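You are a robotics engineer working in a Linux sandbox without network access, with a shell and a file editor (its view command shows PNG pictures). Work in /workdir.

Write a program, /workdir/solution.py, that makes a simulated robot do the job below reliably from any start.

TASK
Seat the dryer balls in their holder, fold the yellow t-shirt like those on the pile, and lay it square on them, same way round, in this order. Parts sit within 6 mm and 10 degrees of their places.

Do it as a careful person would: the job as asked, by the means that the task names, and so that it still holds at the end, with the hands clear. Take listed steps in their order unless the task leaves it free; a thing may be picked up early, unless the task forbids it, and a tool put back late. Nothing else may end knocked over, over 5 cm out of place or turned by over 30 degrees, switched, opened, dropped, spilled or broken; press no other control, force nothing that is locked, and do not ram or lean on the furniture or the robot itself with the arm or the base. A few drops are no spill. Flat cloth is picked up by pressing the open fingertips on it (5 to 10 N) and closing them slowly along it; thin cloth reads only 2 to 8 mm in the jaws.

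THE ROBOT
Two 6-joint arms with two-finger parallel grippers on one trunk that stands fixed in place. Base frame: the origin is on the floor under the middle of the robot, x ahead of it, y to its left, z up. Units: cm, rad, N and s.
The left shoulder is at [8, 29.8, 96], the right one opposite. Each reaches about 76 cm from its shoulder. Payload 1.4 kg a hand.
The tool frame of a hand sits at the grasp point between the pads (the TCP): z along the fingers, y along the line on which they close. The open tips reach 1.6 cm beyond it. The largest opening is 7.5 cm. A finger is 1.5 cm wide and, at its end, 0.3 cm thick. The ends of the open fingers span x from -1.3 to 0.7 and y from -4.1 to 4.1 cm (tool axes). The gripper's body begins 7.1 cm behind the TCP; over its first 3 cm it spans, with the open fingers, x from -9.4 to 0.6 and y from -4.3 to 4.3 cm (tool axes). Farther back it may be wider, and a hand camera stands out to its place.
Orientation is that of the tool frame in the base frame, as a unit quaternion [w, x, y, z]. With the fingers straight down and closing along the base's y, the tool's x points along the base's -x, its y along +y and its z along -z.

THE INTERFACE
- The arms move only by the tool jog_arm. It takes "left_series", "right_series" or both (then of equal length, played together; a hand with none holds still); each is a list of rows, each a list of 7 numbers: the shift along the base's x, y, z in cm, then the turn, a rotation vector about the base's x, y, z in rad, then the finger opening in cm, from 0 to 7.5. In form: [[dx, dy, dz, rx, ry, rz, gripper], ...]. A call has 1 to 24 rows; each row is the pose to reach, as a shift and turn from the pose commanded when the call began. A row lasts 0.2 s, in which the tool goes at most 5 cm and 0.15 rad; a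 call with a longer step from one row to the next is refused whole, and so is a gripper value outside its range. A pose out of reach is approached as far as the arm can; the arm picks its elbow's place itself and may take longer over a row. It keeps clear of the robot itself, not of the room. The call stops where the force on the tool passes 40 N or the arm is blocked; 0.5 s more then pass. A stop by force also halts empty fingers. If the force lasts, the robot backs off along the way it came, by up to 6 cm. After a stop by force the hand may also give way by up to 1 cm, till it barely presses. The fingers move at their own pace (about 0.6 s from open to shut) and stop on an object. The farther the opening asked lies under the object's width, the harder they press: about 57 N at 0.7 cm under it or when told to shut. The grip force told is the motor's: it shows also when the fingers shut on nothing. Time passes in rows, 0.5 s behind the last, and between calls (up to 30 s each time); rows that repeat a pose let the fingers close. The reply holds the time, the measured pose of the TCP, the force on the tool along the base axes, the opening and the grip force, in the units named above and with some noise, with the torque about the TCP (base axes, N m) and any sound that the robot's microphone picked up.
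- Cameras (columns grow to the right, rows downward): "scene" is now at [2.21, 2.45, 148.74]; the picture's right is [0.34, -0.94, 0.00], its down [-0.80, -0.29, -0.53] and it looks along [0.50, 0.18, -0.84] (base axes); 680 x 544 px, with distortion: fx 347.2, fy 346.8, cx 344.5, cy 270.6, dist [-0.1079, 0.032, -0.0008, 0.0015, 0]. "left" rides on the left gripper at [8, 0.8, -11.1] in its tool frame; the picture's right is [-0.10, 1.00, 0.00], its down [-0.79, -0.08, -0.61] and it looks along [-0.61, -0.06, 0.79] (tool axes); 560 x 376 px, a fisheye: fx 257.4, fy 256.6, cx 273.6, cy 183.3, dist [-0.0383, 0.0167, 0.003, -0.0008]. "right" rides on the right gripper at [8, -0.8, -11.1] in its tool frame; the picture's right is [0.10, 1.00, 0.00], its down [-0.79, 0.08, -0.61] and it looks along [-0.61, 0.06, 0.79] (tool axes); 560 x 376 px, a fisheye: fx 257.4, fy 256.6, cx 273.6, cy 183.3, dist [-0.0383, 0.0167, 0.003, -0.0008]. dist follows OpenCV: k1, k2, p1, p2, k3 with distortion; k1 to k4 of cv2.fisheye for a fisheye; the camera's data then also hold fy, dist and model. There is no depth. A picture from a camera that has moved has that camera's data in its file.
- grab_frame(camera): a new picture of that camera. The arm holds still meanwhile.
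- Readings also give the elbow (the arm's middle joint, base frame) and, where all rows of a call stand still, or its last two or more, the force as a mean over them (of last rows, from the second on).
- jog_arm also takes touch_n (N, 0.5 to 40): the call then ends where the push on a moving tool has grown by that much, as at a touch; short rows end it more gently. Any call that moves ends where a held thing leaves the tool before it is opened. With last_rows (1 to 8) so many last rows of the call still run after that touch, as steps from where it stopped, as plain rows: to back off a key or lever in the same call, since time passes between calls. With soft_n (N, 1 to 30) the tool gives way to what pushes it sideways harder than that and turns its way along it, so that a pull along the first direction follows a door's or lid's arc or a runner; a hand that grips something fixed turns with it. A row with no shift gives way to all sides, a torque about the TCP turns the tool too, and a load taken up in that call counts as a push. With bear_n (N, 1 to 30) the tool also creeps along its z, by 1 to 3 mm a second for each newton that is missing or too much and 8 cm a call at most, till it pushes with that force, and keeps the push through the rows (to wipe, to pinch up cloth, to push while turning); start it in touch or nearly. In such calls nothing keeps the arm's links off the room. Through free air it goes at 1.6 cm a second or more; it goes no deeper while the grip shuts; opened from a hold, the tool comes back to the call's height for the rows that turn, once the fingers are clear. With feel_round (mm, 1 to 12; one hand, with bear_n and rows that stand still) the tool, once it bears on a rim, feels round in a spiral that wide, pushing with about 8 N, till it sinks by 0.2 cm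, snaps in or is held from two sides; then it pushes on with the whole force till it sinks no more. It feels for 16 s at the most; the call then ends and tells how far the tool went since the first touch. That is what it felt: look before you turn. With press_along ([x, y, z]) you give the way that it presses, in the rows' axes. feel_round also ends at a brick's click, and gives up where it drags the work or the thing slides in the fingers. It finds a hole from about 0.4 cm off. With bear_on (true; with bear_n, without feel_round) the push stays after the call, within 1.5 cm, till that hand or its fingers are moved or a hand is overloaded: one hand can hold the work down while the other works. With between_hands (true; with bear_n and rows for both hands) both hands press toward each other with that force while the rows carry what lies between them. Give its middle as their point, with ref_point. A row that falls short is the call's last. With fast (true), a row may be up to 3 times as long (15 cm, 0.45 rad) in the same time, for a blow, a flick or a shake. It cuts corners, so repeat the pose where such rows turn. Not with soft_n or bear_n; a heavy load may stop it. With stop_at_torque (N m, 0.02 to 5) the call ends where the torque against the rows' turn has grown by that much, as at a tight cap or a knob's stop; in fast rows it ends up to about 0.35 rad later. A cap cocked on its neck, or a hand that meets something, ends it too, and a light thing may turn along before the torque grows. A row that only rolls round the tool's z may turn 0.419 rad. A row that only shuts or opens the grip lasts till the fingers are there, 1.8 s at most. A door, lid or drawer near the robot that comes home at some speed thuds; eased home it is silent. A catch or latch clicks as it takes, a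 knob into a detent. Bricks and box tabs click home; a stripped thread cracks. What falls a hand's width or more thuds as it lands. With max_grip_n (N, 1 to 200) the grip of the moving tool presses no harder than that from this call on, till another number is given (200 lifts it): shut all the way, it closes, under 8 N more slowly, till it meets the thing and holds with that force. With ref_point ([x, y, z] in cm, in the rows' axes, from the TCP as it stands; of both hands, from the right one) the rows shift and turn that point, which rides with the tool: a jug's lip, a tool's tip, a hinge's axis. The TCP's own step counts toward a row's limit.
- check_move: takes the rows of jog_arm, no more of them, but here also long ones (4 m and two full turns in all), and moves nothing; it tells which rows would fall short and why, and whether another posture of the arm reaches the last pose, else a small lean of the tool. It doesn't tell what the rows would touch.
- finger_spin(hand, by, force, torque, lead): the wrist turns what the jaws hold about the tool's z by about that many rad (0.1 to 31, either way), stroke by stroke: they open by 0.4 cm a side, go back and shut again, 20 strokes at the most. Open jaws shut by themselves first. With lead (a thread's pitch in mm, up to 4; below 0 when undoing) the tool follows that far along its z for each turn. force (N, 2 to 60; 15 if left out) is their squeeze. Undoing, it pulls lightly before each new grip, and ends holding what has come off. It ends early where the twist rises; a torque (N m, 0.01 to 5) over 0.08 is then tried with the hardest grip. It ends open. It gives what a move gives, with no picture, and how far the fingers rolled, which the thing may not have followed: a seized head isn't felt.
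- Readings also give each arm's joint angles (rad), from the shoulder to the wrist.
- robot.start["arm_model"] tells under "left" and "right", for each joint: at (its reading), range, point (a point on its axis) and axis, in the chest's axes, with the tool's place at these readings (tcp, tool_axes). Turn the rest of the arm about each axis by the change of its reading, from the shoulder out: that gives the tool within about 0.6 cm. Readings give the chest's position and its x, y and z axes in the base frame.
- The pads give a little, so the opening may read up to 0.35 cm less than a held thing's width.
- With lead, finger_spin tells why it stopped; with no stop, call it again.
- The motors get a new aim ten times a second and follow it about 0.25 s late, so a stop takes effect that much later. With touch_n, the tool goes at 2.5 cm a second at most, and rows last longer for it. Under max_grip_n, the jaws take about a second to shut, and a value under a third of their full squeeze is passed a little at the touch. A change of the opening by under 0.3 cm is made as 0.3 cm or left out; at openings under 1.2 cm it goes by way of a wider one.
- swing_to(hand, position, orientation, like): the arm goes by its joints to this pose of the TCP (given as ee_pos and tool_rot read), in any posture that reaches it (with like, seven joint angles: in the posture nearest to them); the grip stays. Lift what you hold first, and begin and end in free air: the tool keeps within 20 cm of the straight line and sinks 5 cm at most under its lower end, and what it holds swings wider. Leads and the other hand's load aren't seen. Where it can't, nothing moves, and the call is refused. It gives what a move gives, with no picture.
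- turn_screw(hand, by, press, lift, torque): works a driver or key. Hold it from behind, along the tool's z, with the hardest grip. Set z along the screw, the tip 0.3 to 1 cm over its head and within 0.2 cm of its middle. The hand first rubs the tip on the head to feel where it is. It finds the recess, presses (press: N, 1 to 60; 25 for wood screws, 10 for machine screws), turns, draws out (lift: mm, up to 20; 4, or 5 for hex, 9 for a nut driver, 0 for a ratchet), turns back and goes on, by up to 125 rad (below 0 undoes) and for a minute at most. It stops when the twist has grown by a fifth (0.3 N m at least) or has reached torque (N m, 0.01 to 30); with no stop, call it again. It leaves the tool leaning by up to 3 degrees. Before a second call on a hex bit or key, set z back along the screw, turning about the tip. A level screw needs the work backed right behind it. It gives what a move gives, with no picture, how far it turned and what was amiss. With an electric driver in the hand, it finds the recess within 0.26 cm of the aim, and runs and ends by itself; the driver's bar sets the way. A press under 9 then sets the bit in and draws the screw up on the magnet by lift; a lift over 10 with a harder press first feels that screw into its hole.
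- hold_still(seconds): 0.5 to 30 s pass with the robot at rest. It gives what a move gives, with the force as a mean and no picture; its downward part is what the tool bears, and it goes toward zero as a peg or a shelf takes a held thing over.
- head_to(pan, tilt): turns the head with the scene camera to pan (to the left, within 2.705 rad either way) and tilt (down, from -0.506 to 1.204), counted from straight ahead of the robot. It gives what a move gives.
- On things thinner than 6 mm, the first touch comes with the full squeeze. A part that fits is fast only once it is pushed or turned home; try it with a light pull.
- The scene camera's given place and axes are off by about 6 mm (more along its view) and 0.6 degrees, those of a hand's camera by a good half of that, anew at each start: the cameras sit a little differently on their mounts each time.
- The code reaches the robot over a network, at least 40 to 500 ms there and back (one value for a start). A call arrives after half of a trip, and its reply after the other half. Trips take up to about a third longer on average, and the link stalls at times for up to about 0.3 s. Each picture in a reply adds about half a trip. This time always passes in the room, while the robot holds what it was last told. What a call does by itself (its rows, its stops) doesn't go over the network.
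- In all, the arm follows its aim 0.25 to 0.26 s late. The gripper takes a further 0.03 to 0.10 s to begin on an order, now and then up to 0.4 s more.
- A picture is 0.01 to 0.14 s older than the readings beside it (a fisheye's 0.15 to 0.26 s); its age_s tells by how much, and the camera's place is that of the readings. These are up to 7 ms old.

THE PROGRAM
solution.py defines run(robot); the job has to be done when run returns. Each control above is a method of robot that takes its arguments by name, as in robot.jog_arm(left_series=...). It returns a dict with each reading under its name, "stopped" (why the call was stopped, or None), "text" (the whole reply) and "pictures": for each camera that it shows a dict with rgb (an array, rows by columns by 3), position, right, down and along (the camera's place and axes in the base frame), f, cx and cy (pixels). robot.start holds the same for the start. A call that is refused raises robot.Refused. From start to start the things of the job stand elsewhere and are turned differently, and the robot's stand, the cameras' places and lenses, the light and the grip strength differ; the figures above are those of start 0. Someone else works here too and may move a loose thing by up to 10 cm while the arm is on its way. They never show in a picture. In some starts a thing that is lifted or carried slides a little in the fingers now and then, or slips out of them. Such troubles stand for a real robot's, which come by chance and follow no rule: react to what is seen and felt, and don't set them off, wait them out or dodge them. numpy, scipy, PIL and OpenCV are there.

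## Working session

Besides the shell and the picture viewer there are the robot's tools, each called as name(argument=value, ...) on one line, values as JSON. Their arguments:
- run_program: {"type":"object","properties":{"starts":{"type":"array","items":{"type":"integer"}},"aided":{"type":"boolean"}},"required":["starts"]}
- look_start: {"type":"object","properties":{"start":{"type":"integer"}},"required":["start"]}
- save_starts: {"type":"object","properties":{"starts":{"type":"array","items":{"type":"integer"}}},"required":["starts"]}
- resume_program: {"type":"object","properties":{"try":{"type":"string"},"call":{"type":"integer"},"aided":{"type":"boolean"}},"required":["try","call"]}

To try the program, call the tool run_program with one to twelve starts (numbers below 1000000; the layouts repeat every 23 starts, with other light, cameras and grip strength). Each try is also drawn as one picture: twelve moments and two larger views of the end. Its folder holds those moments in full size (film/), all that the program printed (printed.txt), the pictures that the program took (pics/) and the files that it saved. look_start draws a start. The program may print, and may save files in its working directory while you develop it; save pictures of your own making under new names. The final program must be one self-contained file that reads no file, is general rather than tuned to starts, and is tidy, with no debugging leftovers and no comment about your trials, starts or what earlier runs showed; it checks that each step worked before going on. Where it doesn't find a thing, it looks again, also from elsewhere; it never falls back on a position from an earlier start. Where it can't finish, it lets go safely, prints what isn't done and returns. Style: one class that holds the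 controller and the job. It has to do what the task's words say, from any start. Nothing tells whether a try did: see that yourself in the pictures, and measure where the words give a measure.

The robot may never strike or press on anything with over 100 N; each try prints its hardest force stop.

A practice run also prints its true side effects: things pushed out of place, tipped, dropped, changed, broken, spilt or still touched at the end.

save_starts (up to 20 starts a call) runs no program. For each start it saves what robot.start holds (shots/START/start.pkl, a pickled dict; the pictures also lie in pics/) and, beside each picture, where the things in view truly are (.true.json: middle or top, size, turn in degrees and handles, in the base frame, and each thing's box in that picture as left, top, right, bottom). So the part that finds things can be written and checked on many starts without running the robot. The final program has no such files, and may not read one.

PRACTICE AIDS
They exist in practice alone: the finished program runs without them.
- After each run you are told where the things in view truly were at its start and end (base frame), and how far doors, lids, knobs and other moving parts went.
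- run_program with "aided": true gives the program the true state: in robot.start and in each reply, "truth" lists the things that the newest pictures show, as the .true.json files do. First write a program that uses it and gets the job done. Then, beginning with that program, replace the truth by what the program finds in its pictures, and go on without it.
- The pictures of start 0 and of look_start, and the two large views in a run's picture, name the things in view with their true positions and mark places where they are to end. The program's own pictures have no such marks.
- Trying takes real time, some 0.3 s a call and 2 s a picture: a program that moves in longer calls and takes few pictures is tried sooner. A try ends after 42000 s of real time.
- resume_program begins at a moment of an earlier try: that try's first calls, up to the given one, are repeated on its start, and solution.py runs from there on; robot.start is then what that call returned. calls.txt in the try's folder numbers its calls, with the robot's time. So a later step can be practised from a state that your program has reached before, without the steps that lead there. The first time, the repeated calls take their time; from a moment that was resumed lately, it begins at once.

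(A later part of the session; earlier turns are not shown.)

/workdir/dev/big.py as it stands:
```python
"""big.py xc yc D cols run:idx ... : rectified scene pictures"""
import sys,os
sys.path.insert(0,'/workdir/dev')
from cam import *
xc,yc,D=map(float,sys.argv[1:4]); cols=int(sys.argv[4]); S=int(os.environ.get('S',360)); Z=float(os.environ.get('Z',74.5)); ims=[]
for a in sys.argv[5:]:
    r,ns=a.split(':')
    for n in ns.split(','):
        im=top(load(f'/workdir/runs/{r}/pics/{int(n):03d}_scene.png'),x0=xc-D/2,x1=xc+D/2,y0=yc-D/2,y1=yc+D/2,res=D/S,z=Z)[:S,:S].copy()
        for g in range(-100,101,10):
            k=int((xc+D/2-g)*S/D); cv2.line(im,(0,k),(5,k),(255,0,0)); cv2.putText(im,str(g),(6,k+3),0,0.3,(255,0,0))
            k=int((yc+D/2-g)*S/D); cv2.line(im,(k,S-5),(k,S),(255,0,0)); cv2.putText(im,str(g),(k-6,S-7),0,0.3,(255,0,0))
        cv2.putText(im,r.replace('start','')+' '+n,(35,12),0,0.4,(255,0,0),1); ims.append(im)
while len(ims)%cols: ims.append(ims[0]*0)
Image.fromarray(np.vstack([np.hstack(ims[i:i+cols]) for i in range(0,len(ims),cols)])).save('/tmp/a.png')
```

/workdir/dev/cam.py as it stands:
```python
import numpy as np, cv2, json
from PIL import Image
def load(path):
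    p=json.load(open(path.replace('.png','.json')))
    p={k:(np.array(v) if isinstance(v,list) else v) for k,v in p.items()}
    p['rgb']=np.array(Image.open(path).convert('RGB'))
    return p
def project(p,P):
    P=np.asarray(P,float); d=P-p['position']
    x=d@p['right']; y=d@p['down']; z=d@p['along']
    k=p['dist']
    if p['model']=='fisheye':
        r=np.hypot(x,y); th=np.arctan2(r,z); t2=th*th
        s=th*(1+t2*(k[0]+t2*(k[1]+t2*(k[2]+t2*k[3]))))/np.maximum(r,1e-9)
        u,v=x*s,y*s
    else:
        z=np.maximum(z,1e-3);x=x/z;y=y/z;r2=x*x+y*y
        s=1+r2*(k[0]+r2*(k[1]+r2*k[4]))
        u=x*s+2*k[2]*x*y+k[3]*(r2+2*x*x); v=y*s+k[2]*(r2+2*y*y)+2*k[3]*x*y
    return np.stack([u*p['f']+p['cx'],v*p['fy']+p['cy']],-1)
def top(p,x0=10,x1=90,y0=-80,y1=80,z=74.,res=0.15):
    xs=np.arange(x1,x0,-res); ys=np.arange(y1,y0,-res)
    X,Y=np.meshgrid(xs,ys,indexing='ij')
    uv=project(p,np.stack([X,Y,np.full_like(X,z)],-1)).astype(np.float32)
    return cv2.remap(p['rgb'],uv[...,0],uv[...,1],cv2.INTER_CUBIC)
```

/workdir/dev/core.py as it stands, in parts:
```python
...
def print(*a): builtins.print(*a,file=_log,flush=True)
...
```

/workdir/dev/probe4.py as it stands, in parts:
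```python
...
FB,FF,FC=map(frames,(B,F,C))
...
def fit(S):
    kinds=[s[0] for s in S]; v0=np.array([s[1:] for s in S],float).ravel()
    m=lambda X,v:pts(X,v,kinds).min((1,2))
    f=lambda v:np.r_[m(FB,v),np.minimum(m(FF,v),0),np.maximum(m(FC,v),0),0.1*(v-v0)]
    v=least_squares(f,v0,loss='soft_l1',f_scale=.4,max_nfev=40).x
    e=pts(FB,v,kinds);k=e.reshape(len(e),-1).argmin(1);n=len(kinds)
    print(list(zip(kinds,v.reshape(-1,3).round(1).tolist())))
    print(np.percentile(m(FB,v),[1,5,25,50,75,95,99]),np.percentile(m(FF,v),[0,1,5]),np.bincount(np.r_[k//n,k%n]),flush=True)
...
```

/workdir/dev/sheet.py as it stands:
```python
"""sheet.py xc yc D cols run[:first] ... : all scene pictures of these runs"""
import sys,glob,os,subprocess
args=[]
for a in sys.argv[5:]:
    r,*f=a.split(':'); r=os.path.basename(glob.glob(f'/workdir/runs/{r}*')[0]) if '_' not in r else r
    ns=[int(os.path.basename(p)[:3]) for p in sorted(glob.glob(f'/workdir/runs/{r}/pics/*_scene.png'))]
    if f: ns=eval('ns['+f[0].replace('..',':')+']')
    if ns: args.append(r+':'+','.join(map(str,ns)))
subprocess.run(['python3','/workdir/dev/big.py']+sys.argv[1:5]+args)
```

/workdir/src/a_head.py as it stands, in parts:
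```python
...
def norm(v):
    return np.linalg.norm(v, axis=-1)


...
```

View /tmp/a.png

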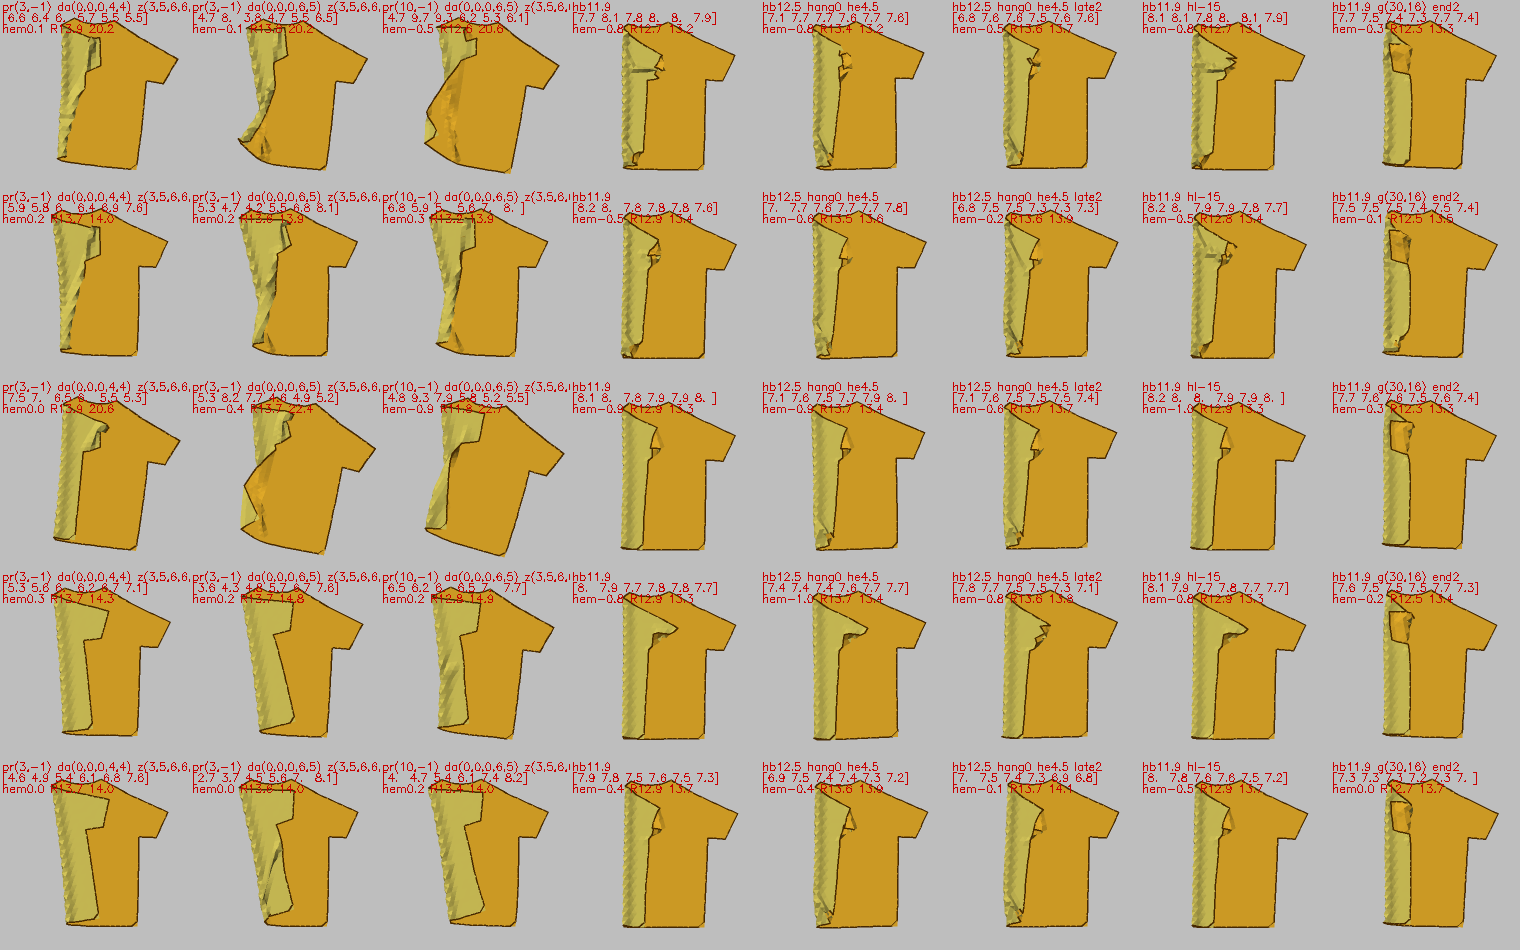

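```bash
cd /workdir; python3 dev/lanes.py 2>&1 | tail -26; grep -n "def towing_path" -A28 src_v2/a_head.py; grep -n "DRAWBAR" src_v2/a_head.py; sed -n '/def drag_onto_pile/,/def let_go/p' src_v2/d_job.py; W=200 dev/log.sh 021 'SURVEY|CARRY|TOW|watch|RESULT|packet'; W=200 dev/log.sh 022 'SURVEY|CARRY|TOW|watch|RESULT|packet';  W=200 dev/log.sh 030_start255 'CARRY|TOW|watch|RESULT|packet'
```

```text
0 edge 31.8 hem 70.0 lane 7 holder [44. 39.] 95 ymin 28 pile [ 58. -21.] -23 ymax -10
1 edge 26.4 hem 68.0 lane -10 holder [53. 19.] 126 ymin 9 pile [ 49. -67.] 38 ymax -54
2 edge 31.2 hem 70.0 lane -11 holder [49. 23.] 54 ymin 13 pile [ 63. -55.] -8 ymax -45
3 edge 30.4 hem 72.0 lane -4 holder [52. 25.] 145 ymin 16 pile [ 49. -54.] -5 ymax -44
4 edge 22.8 hem 66.0 lane -15 holder [48. 15.] -168 ymin 9 pile [ 50. -55.] 38 ymax -43
5 edge 32.4 hem 74.0 lane -4 holder [58. 25.] -175 ymin 20 pile [ 63. -40.] -19 ymax -29
6 edge 26.8 hem 68.0 lane -4 holder [44. 31.] 68 ymin 20 pile [ 55. -50.] 11 ymax -39
7 edge 20.8 hem 66.0 lane -1 holder [38. 32.] 175 ymin 27 pile [ 43. -53.] 3 ymax -44
8 edge 26.4 hem 65.0 lane -18 holder [37. 16.] 88 ymin 6 pile [ 41. -66.] -4 ymax -57
9 edge 36.2 hem 72.0 lane -8 holder [59. 21.] 94 ymin 10 pile [ 55. -41.] 30 ymax -29
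10 edge 22.2 hem 66.0 lane 10 holder [35. 60.] 99 ymin 50 pile [ 42. -25.] -16 ymax -14
11 edge 20.2 hem 66.0 lane -4 holder [48. 26.] 138 ymin 17 pile [ 39. -48.] -7 ymax -38
12 edge 27.0 hem 67.0 lane -14 holder [47.  8.] -170 ymin 3 pile [ 45. -41.] 24 ymax -29
13 edge 27.8 hem 69.0 lane -4 holder [46. 27.] 166 ymin 21 pile [ 54. -41.] -2 ymax -32
14 edge 31.6 hem 73.0 lane 4 holder [56. 53.] -140 ymin 44 pile [ 47. -32.] 16 ymax -21
15 edge 31.8 hem 73.0 lane -5 holder [60. 23.] 178 ymin 19 pile [ 61. -55.] 15 ymax -44
16 edge 26.6 hem 68.0 lane -4 holder [50. 32.] 57 ymin 22 pile [ 47. -49.] -26 ymax -37
17 edge 26.4 hem 68.0 lane -3 holder [58. 28.] 177 ymin 24 pile [ 39. -58.] 4 ymax -49
18 edge 21.2 hem 62.0 lane -6 holder [50. 24.] 50 ymin 14 pile [ 50. -39.] 1 ymax -30
19 edge 31.0 hem 72.0 lane 0 holder [53. 39.] 46 ymin 29 pile [ 54. -37.] 16 ymax -26
20 edge 22.2 hem 66.0 lane -1 holder [46. 31.] 153 ymin 23 pile [ 48. -55.] 26 ymax -43
21 edge 30.8 hem 72.0 lane -7 holder [56. 26.] 97 ymin 15 pile [ 53. -52.] -2 ymax -43
22 edge 32.0 hem 71.0 lane -10 holder [50. 24.] 109 ymin 14 pile [ 50. -51.] 22 ymax -39
226:def towing_path(start, first, goal, last, allowed):
227-    """Points and headings for a hand that tows a thing, turning it from heading first to last.
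228-
229-    The thing's tail follows a curve, as wide as the points that are allowed to the hand permit.
230-    """
231-    t = np.linspace(0, 1, 400)[:, None]
232-    begin, end = start - DRAWBAR * toward(first), goal - DRAWBAR * toward(last)
233-    for bend in np.array([0.4, 0.32, 0.24, 0.17, 0.1, 0.05]) * norm(end - begin):
234-        tail = ((1 - t) ** 3 * begin + 3 * t * (1 - t) ** 2 * (begin + 0.2 * norm(end - begin) * toward(first))
235-                + 3 * t * t * (1 - t) * (end - bend * toward(last)) + t ** 3 * end)
236-        ahead = unit(np.gradient(tail, axis=0))
237-        points = tail + DRAWBAR * ahead
238-        if allowed(points).all():
239-            break
240-    gone = np.r_[0, np.cumsum(norm(np.diff(points, axis=0)))]
241-    picks = np.searchsorted(gone, np.linspace(0, gone[-1] - 1e-6, 11))
242-    note('  tow bend', bend, 'ok', allowed(points).all(), 'len', gone[-1], 'max x', points[:, 0].max(), 'r', distance('right', points).max())  #DBG
243-    return points[picks], heading(ahead[picks].T), gone[picks]
244-
39:DRAWBAR = 13.0  # from the hand to where a half-lifted folded shirt drags
232:    begin, end = start - DRAWBAR * toward(first), goal - DRAWBAR * toward(last)
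237:        points = tail + DRAWBAR * ahead
    def drag_onto_pile(self, packet):
        """Lifts the folded shirt by a corner of its fold and draws it onto the pile."""
        pile = self.pile
        spot = self.inside(placed((-packet.length / 2, -packet.width / 2), packet.origin, packet.yaw), 1.1)
        goal = placed(self.in_frame(packet, spot), pile.centre, pile.yaw)
        back, first, turn = unit(pile.centre - goal), heading(spot - packet.origin), wrap(pile.yaw - packet.yaw)
        points, headings, gone = towing_path(
            spot, first, goal + 11 * back, first + turn,
            lambda p: (distance('right', p) < 73) & (p[:, 0] < self.edge + TABLE_DEPTH - 7))
        points[:, 0] = np.minimum(points[:, 0], self.edge + TABLE_DEPTH - 5)
        route = [at(spot, TABLE), *level(points, TABLE + np.interp(gone, [0, 6, 14], [8, 14, 18]))]
        route += [at(goal + k * back, PILE_TOP + z) for k, z in ((7.5, 10), (4.5, 6), (1.5, 2.8), (1.1, 1.6))]
        turns = [about_z(angle - first) for angle in (first, *headings)] + [about_z(turn)] * 4
        shape = self.shirt_edge(packet)
        note('DRAG', spot, goal, 'turn', turn)  #DBG
        poses = self.grasp({'right': route}, {'right': wrap(first + 90)}, turns, width=4)
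        if poses is None:
            return False
        for k in (-7, -6, -5, -4, -2):  #DBG
            self.draw(poses, 0, k, 2.5); self.look(); poses = {'right': poses['right'][k:]}  #DBG
        held, moved = self.draw(poses, 0, -1, 2.5), np.zeros(2)
        for _ in range(4):
            if not held:
                break
            seen = self.fit_on_pile(shape)
            off, askew = seen.centre - pile.centre, np.radians(wrap(seen.yaw - pile.yaw))
            short, aside = off @ back, 0.8 * PIVOT * askew - 0.5 * off @ perp(back)
            note('  watch', placed(off, 0, -pile.yaw), np.degrees(askew), seen.score, 'short', short, 'aside', aside)  #DBG
            if short < 0.5 and abs(aside) < 0.6:
                break
            moved += np.clip(aside, -2, 2) * perp(back) - np.clip(short, 0, 2.5) * back
            held = self.draw(poses, -2, -1, 1.5, moved)
        held = held and self.draw(poses, -1, None, 1.5, moved)
        self.release(['right'])
        return held

    def stack_shirt(self):
        for _ in range(3):
            self.survey()
            self.shirt = self.search(lambda: self.find_shirt(TABLE + 1.2), 'the folded t-shirt')
            if self.drag_onto_pile(self.packet_frame(0)):
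                break
        self.park(*HANDS)
        self.look_at_shirt(PILE_TOP + 1.2)
        packet = self.packet_frame(self.pile.yaw)
        note('RESULT', placed(packet.origin - self.pile.centre, 0, -self.pile.yaw), packet.yaw - self.pile.yaw, packet.length, packet.width)  #DBG

    # ------------------------------------------------------------------ the whole job

    def let_go(self):
== 021_start85
 packet [50.2 -4.6] 5.0 22.2 19.3
== 022_start85
 packet [50.2 -4.5] 6.0 22.2 19.3
== 030_start255
 packet [ 49.6 -12.7] 185.0 L 40.73 W 18.14 fill 0.91
 packet [ 52.1 -12.2] 7.0 L 39.63 W 18.92 fill 0.88
 packet [ 52.1 -12.2] 187.0 L 39.63 W 18.92 fill 0.88
 packet [ 53.2 -13.5] 6.0 L 21.08 W 19.67 fill 0.86
 packet [ 52.9 -13.6] 5.0 L 20.81 W 19.65 fill 0.86
 watch [ 2.6 -1.4] -13.2 0.46 short 0.86 aside -1.91
 watch [ 2.9 -2.8] -10.8 0.44 short 0.03 aside -0.68
 watch [ 3.3 -2.2] -4.8 0.44 short 0.79 aside 0.74
 watch [ 1.2 -2.2] -4.8 0.5 short -0.69 aside -0.02
 packet [ 62.6 -56. ] -12.5 L 20.05 W 23.77 fill 0.76
RESULT [ 0.3 -0.7] -5.0 20.05 23.77
```

```bash
cd /workdir; S=220 Z=78 python3 dev/sheet.py 50 -30 70 7 021_start85:-7.. 022_start85:-7.. ; cp /tmp/a.png /tmp/b.png; S=220 Z=78 python3 dev/sheet.py 55 -40 60 7 030_start255:-12..-8 030_start255:-3.. 033_start286:-10..-6  033_start286:-3.. 033_start289:-10..-6 033_start289:-3.. 033_start295:-10..-6 033_start295:-3..; python3 -c "
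from PIL import Image
a=Image.open('/tmp/b.png');b=Image.open('/tmp/a.png');c=Image.new('RGB',(a.width,a.height+b.height));c.paste(a,(0,0));c.paste(b,(0,a.height));c.save('/tmp/a.png')"
```

```text
(no output)
```

View /tmp/a.png

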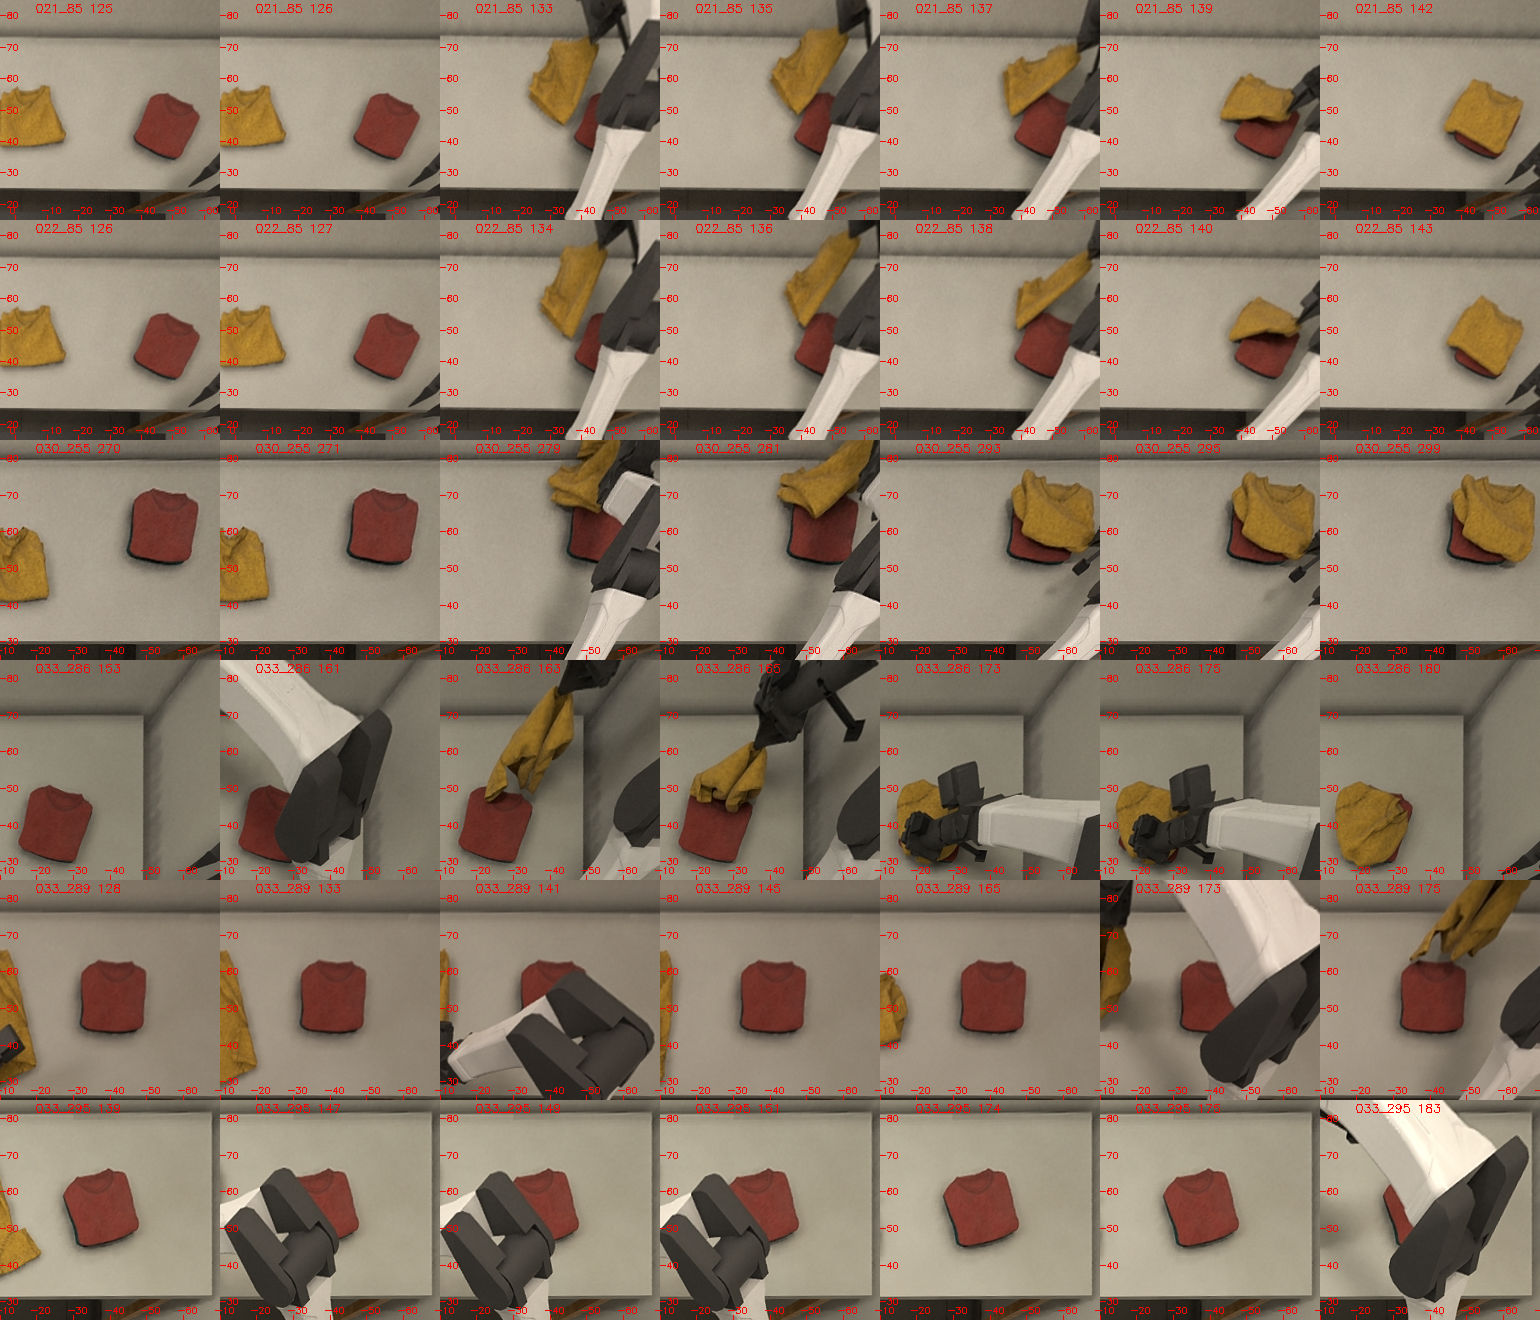

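```bash
cd /workdir; S=150 D=64 python3 dev/stage.py 10 030_start254:1.. 030_start258:1.. 030_start263:1.. 030_start273:1.. 030_start255:1.. 030_start262:1.. 030_start253:1.. 030_start257:1..; sed -n '/def hang_by_sleeves/,/folding the shirt/p' src_v2/d_job.py; cat runs/030_start268/printed.txt | tail -5; tail -5 runs/030_start268/log.txt
```

```text
    def hang_by_sleeves(self, first):
        """Lifts the shirt by both sleeves and lays it down with the hem away from the robot."""
        outline = self.shirt.outline
        if first:
            beside = outline[norm(outline - self.outermost(outline, vec(-1.2, -1))) < 24]
            ends = [self.outermost(outline, vec(-1.2, 1)), self.outermost(beside, vec(0.3, -1))]
        else:
            ends = [self.outermost(outline, vec(-0.3, side)) for side in (1, -1)]
        near = self.front
        far = min(near + 29, 67)
        profile = [(far - 7, 107), (far, 102), (near + 16, 85), (near, TABLE + 1.3)]
        return self.lay_out([self.inside(end, 1.0) for end in ends], 19.5, profile, (-45, 45), (0, 2.5))

    def hang_by_hem(self, frame):
        """Lifts the shirt by the corners of its hem and draws it out flat, away from the robot."""
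        outline = self.shirt.outline[self.in_frame(frame, self.shirt.outline)[:, 0] < 9]
        spots = [self.inside(self.outermost(outline, toward(frame.yaw + 180 + 45 * side), 0.2), 1.1)
                 for side in (1, -1)]
        near = max(self.hem - 44, 20)
        profile = [(near + 2, 114), (near, 104 if near < self.edge - 2 else 110),
                   (self.hem - 30, 96), (self.hem - 14, 84), (self.hem - 1, TABLE + 1.3)]
        half = min(norm(spots[0] - spots[1]) / 2 + 0.2, SHIRT_WIDTH / 2 - 0.7)
        return self.lay_out(spots, half, profile, (-75, 75), (1.5, 0))

    def spread_shirt(self):
        """Brings the shirt from its heap to lying flat in the lane, and returns its frame."""
        last = None
        for _ in range(9):
            self.look_at_shirt()
            frame = self.shirt_frame()
            square_hem = frame.fill > 0.95 and abs(frame.width - SHIRT_WIDTH) < 2
            if square_hem and frame.length > SHIRT_LENGTH - 2.5 and self.shirt.area > 0.92 * SHIRT_AREA:
                if abs(frame.yaw - 180) < 12 and norm(frame.origin - (self.hem, self.lane)) < 6:
                    return frame
                self.hang_by_hem(frame)
            elif self.shirt.area < 0.4 * SHIRT_AREA:
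                last = 'heap' if self.shake_out_heap() else None
            elif last == 'sleeves':
                last = 'hem' if self.hang_by_hem(frame) else last
            else:
                last = 'sleeves' if self.hang_by_sleeves(first=last == 'heap') else last
        raise RuntimeError('the t-shirt does not come to lie flat')

    # ------------------------------------------------------------------ folding the shirt
Not done: seat the dryer balls, fold the t-shirt, lay it on the pile; the balls do not stay in their holder.
  at ball left [39.4 -1.5 75.7] want [39.2 -1.4 75.7] yaw 0.0 tilt 0.0 [-1.0, 0.1, 0.0]
  holding 4.78 53.3
  holder seen [ 0.6 -0.1] -2.8 0.41
  down [52.1 23.  76.3] want [51.9 23.2 76.4] tilt 0.0 [-0.1, -0.1, 0.7] 4.78
FAILED the balls do not stay in their holder
```

View /tmp/a.png

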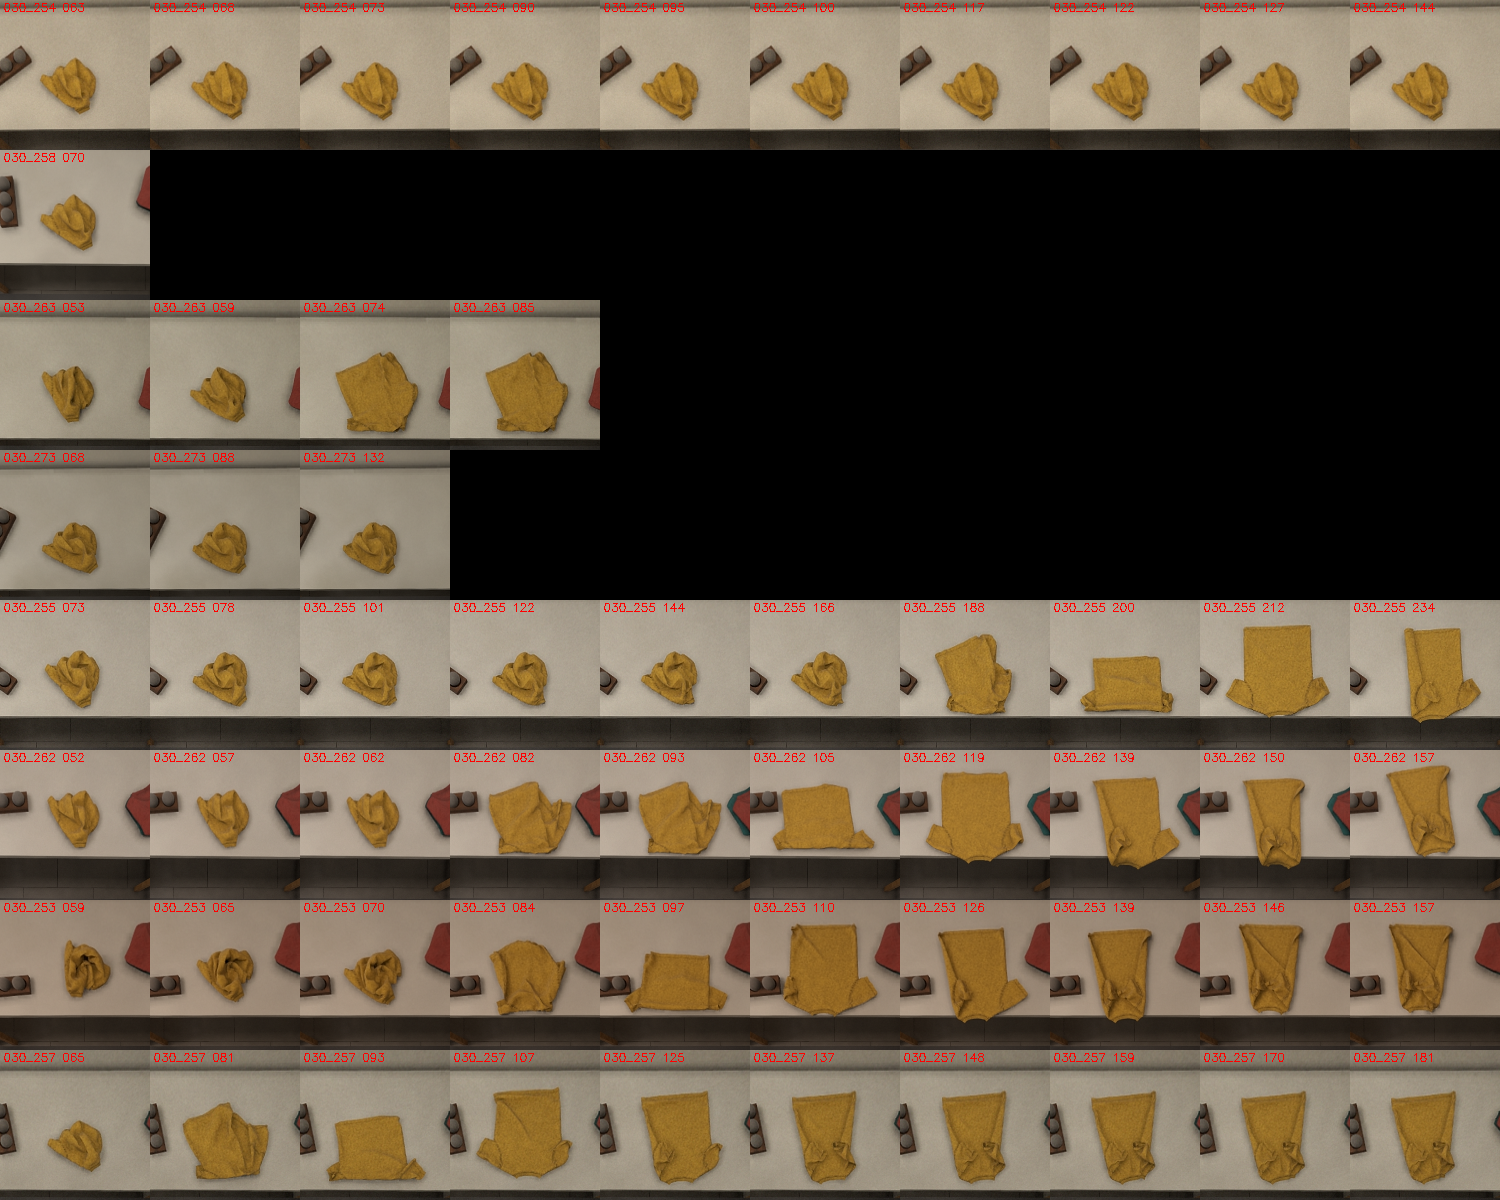

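```bash
cd /workdir; cat > dev/probe6.py <<'EOF'
exec(open('/workdir/dev/probe4.py').read().split("def fit(S)")[0])
# elbow..joint4 line with a lift that fades, then tool points
def model(X,v):
    T,M,j4,u,uu,l,ll,n,el,p,pp=X; fo=j4-el
    P=[el+fo*k+uu*v[0]*(1-k) for k in (0,0.25,0.5,0.75,1)]+[T+M@np.array(q) for q in ([-4.5,0,v[1]],[-3,0,-10],[8,0,-12],[0,0,-3])]
    P=np.stack(P,2); R=v[2:]
    return (np.linalg.norm(P[:,0,:,None]-P[:,1,None],axis=-1)-R[:,None]-R).min((1,2))
for h0 in (0,4):
    v0=np.array([h0,-19.5,7,6,5.5,5.2,5.1,6.8,4.5,2.5,3.6])
    f=lambda v:np.r_[model(FB,v),np.minimum(model(FF,v),0),np.maximum(model(FC,v),0),1.0*(v-v0),30*(v[0]-h0)]
    v=least_squares(f,v0,loss='soft_l1',f_scale=.8,max_nfev=40).x
    print(v,np.percentile(model(FB,v),[1,5,25,50,75,95,99]),np.percentile(model(FF,v),[0,1,5]))
EOF
python3 dev/probe6.py
```

```text
[  0.1 -17.5   8.2   5.9   4.4   5.6   1.5   6.8   5.   -0.9   3.9] [-2.5 -1.7 -0.6  0.   0.6  1.8  2.5] [-9.3 -6.3 -0.1]
[  4.  -18.9   9.8   5.3   5.1   5.3   1.6   7.    5.   -0.4   3.8] [-2.4 -1.7 -0.6  0.1  0.6  1.6  2.4] [-10.2  -5.9  -0.3]
```

```bash
cd /workdir; ls; wc -l src/* src_v2/* src_v3/*; cat build.py; cat src/a_head*
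```

```text
build.py
dev
pics
runs
shots
solution.py
src
src_v1
src_v2
src_v3
start0
   252 src/a_head.py
   288 src/b_move.py
   351 src/c_see.py
   398 src/d_job.py
   244 src_v2/a_head.py
   254 src_v2/b_move.py
   326 src_v2/c_see.py
   425 src_v2/d_job.py
   231 src_v3/a_head.py
   259 src_v3/b_move.py
   350 src_v3/c_see.py
   430 src_v3/d_job.py
  3808 total
"""build.py [final|trial.py]"""
import sys
s=''.join(open(f'/workdir/src/{n}.py').read() for n in ('a_head','b_move','c_see','d_job')).replace('\n\nclass Laundry','\n\n\nclass Laundry').replace('\n\n\n\nclass','\n\n\nclass')
if sys.argv[1:]==['final']: s=''.join(l for l in s.splitlines(True) if not l.rstrip().endswith('#DBG'))
elif sys.argv[1:]: s+='\n'+open(sys.argv[1]).read()
open('/workdir/solution.py','w').write(s)
"""Seat the dryer balls, fold the yellow t-shirt and lay it on the pile.

Lengths are in cm and angles in degrees. Things are located with the scene camera; just before a
hand takes or sets down something, its own camera tells how far its readings are off at that place.
A hand's position is that of the middle of its fingertips.
"""
import itertools
from types import SimpleNamespace
import os, time, builtins  #DBG

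import cv2
import numpy as np
from scipy import ndimage
from scipy.spatial.transform import Rotation as Rot

HANDS = ('left', 'right')
SIDE = {'left': 1, 'right': -1}
OTHER = {'left': 'right', 'right': 'left'}
UP = np.array([0., 0., 1.])
TIP = np.array([-0.3, 0., 1.6])  # middle of the fingertips, tool axes
DOWN = Rot.from_matrix(np.diag([-1., 1., -1.]))
# Outer corners of the gripper's body and of its camera, from the fingertips.
BULK = np.array([[10, 0, -11.5], [-9.1, 4.3, -8.7], [-9.1, -4.3, -8.7], [0.9, 4.3, -8.7], [0.9, -4.3, -8.7]])
# Spheres round a hand that must keep off the trunk's upper corner and the upper arm.
HAND_SPHERES = np.array([[-2.8, 0, -3], [8.5, 0, -13.4], [-4.4, 0, -8.1]])
HAND_RADII, TRUNK_CORNER, UPPER_ARM = (7.9, 4.2, 9.5), (14.3, 41, 84.3), (10.3, 30)
# Radii round the points that posture gives along an arm, which must keep off the other arm's.
ARM_RADII = np.array([4, 4, 4, 5.1, 6.8, 3.5, 2, 5.5, 3.9])
JOINT_RANGES = np.array([[-2.58, 3.01], [-1.53, 2.05], [0.035, 3.05],
                         [-1.535, 1.535], [0.035, 3.10], [-2.059, 2.059]])
HEAD_TILT = 0.95
# How far below a touch to aim for a press of some 6 N, by the distance from the shoulder.
PRESS_DEPTH = ((32, 46, 58, 63), (0.9, 1.3, 2.1, 2.6))

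TABLE, TABLE_DEPTH = 74.0, 52.0
BALL_RADIUS, BALL_Z, SEATED_Z = 2.42, TABLE + 2.35, TABLE + 2.9
HOLDER_HALF, HOLDER_TOP = (10.0, 3.6), TABLE + 2.1
CUPS, CUP_RADIUS = np.array([[-6.4, 0], [0, 0], [6.4, 0]]), 2.55
BALL_GRIP, BALL_TO_TIP = 4.0, np.array([0, 0, 0.9])
PILE_TOP = TABLE + 4.1
# Half the outline of a folded shirt, from the collar round to the fold.
FOLDED_OUTLINE = [(8.9, 0), (9.3, 4.4), (8.3, 6), (7.2, 8), (5.8, 8.7), (2, 8.6), (-3, 8.2),
                  (-7.8, 8.2), (-8.8, 6.8), (-9.4, 3), (-9.6, 0)]
# A spread shirt's outline without the sleeve: along the hem and one side, and from shoulder to neck.
BODY_OUTLINE = [(0, -7), (0, 13.5), (20, 14)], [(32.5, 13), (37.3, 5), (36.3, 2), (36.3, -2), (37.3, -5)]
SHIRT_WIDTH, SHIRT_LENGTH, SHIRT_AREA = 28.0, 37.5, 1095.0
FOLD_LINE = 8.2  # from the shirt's middle to a side's fold
OVERLAP = 2.0  # of the collar beyond the hem in a folded shirt
np.set_printoptions(precision=1, suppress=True, linewidth=170)  #DBG
_log = open('log.txt', 'a') if '_start' in os.getcwd() else None  #DBG
def note(*a): builtins.print(*[round(float(x), 2) if isinstance(x, (float, np.floating)) else x for x in a], file=_log, flush=True)  #DBG


def vec(*values):
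    return np.array(values, float)


def at(point, z):
    return vec(point[0], point[1], z)


def level(points, z):
    """Points of the plane, raised to the height z."""
    return np.concatenate([points, np.broadcast_to(z, points.shape[:-1])[..., None]], -1)


def norm(v):
    return np.linalg.norm(v, axis=-1)


def unit(v):
    return v / np.maximum(norm(v), 1e-9)[..., None]


def perp(u):
    return vec(-u[1], u[0])


def heading(u):
    return np.degrees(np.arctan2(u[1], u[0]))


def toward(angle):
    return vec(np.cos(np.radians(angle)), np.sin(np.radians(angle)))


def wrap(angle):
    return (angle + 180) % 360 - 180


def grid(half, step):
    """Offsets that fill a square, one a row."""
    line = np.arange(-half, half + step / 2, step)
    return np.stack(np.meshgrid(line, line), -1).reshape(-1, 2)


def placed(points, centre, yaw):
    """Points given along and across a thing, in the base frame."""
    u = toward(yaw)
    return centre + np.asarray(points, float) @ np.array([u, perp(u)])


def along_line(corners):
    """Points about 1 cm apart along a line of corners, and the direction of the line at each."""
    points, directions = [], []
    for a, b in zip(np.array(corners, float), np.array(corners[1:], float)):
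        count = int(np.ceil(norm(b - a)))
        points += [a + (b - a) * (k + 0.5) / count for k in range(count)]
        directions += [unit(b - a)] * count
    return np.array(points), np.array(directions)


def arc(start, end, height, angles):
    """Places between start and end, with their heights, on a bow that is flatter than a circle."""
    middle, radius = (start + end) / 2, (start - end) / 2
    return [(middle + radius * toward(t)[0], 0.8 + height * abs(radius) * toward(t)[1]) for t in angles]


def about_z(angle):
    return Rot.from_euler('z', angle, degrees=True)


def leaning(tilt, direction):
    """The turn that swings a hanging tool's tips out in the given direction."""
    return Rot.from_rotvec(at(-perp(toward(direction)), 0) * np.radians(tilt))


def orient(yaw, tilt=0.0):
    """Fingers down, closing across the direction yaw and tilted out along it."""
    return leaning(tilt, yaw) * about_z(yaw) * DOWN


def tilt_of(rot):
    return np.degrees(np.arccos(np.clip(-rot.apply(UP)[2], -1, 1)))


def shoulder(hand):
    return vec(6, 30 * SIDE[hand], 96)


def azimuth(hand, point):
    return heading(point[:2] - shoulder(hand)[:2])


def distance(hand, points):
    return norm(points[..., :2] - shoulder(hand)[:2])


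def posture(hand, tip, rot):
    """The arm's margin to its limits (below zero: out of reach) and points along its body."""
    upper, fore = 26.4, 25.224
    axes, side, origin = rot.as_matrix(), SIDE[hand], shoulder(hand)
    wrist = tip - axes @ (TIP + vec(4.4, 0, 16.63)) - origin
    out = unit(at(wrist, 0))
    across, z = at(perp(out), 0), axes[:, 2]
    pitch = np.arctan2(-z[2], z @ out)
    pitch += 2 * np.pi * (pitch < -2.0)
    radius, height = wrist @ out - 2 - 7.4 * np.cos(pitch), wrist[2] + 7.4 * np.sin(pitch)
    span = np.hypot(radius, height)
    if span > upper + fore - 0.05:
        return -1, None
    bend = np.arccos(np.clip((span ** 2 - upper ** 2 - fore ** 2) / (2 * upper * fore), -1, 1))
    lift = np.arctan2(radius, height) - np.arctan2(fore * np.sin(bend), upper + fore * np.cos(bend))
    zero = np.cross(across, UP * np.sin(pitch) - out * np.cos(pitch))
    joints = vec(-side * np.arctan2(out[1], out[0]), lift, bend + 0.2402,
                 pitch - lift - bend - 0.2402 + np.pi / 2,
                 np.pi / 2 + side * np.arcsin(np.clip(z @ across, -1, 1)),
                 -side * np.arctan2(np.cross(zero, -axes[:, 0]) @ z, -zero @ axes[:, 0]))
    margin = min(np.min(joints - JOINT_RANGES[:, 0]), np.min(JOINT_RANGES[:, 1] - joints),
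                 (upper + fore - span) / 25)
    elbow = origin + out * (2 + upper * np.sin(lift)) + UP * upper * np.cos(lift)
    forearm = origin + out * (2 + radius) + UP * height - elbow
    body = [elbow + forearm * k for k in (0.25, 0.5, 0.75, 1)] + [origin + wrist]
    body += [tip + axes @ k for k in ([-4, 0, -12], [8, 0, -12], [-4, 0, -17], [0, 0, -3])]
    return margin, np.array(body)


def trunk_gap(tip, rot):
    """How far a hand stays from the robot's trunk and upper arms."""
    centres = abs(tip + rot.apply(HAND_SPHERES))
    gaps = np.minimum(norm(np.maximum(centres - TRUNK_CORNER, 0)), norm(centres[:, :2] - UPPER_ARM))
    return np.min(gaps - HAND_RADII)


def within_reach(hand, tip, rot):
    """The orientation, tilted away from the shoulder as little as reach needs; else None."""
    best, found = 0.03, None
    for tilt in range(0, 110, 3):
        tilted = leaning(tilt, azimuth(hand, tip)) * rot
        margin = posture(hand, tip, tilted)[0]
        if margin > 0.1:
            return tilted
        if margin > best + 0.004:
            best, found = margin, tilted
    return found


def project(picture, points):
    """Pixel positions of points in the base frame."""
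    rays = np.asarray(points, float) - picture['position']
    x, y, z = (rays @ picture[axis] for axis in ('right', 'down', 'along'))
    k = picture['dist']
    if picture['model'] == 'fisheye':
        radius = np.maximum(np.hypot(x, y), 1e-9)
        angle = np.arctan2(radius, z)
        scale = angle * np.polyval([k[3], k[2], k[1], k[0], 1], angle ** 2) / radius
        u, v = x * scale, y * scale
    else:
        x, y = x / np.maximum(z, 1e-3), y / np.maximum(z, 1e-3)
        r2 = x * x + y * y
        scale = np.polyval([k[4], k[1], k[0], 1], r2)
        u = x * scale + 2 * k[2] * x * y + k[3] * (r2 + 2 * x * x)
        v = y * scale + k[2] * (r2 + 2 * y * y) + 2 * k[3] * x * y
    return np.stack([u * picture['f'] + picture['cx'], v * picture['fy'] + picture['cy']], -1)


def sample(picture, layer, points):
    """What a layer of the picture holds where the points appear; NaN outside the picture."""
    pixels = project(picture, points)
    flat = pixels.reshape(-1, 2).astype(np.float32)
    padded = np.resize(flat, (len(flat) // 1000 + 1, 1000, 2))
    values = cv2.remap(picture[layer], padded, None, cv2.INTER_LINEAR, borderValue=(np.nan,) * 4)
    depth = picture[layer].shape[2:]
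    return values.reshape(-1, *depth)[:len(flat)].reshape(*pixels.shape[:-1], *depth)


def develop(picture, hidden=None):
    """Adds colour layers, taken relative to the table's grey so that the light drops out."""
    log = np.log(cv2.GaussianBlur(picture['rgb'].astype(np.float32), (0, 0), 0.6) + 6)
    colour = np.dstack([log[..., 0] - log[..., 1], log[..., 1] - log[..., 2], log[..., 1]])
    grey = (abs(colour[..., 0] - 0.05) < 0.2) & (abs(colour[..., 1] - 0.1) < 0.25)
    if grey.any():
        grey &= colour[..., 2] >= np.percentile(colour[..., 2][grey], 60)
        colour -= np.median(colour[grey], 0)
    red, yellow, _ = np.moveaxis(colour, -1, 0)
    layers = {
        'colour': colour,
        'yellow': (yellow > 0.4) & (red < 0.65 * yellow) & (red > -0.1),
        'wood': np.clip((red - 0.06) / 0.16, 0, 1) * (yellow < 1.5 * red) * (yellow > 0.35 * red),
        'red': np.clip((red - 0.15) / 0.4, 0, 1) * (yellow < 0.4 * red)}
    for name, layer in layers.items():
        layers[name] = layer.astype(np.float32)
        if hidden is not None:
            layers[name][hidden] = np.nan
    return {**picture, **layers}


def from_above(picture, layer, low, high, z, step):
    """A layer redrawn as seen from above on the level z, and the place of each of its cells."""
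    xy = np.stack(np.meshgrid(np.arange(low[0], high[0], step), np.arange(low[1], high[1], step),
                              indexing='ij'), -1)
    return sample(picture, layer, level(xy, z)), xy
```

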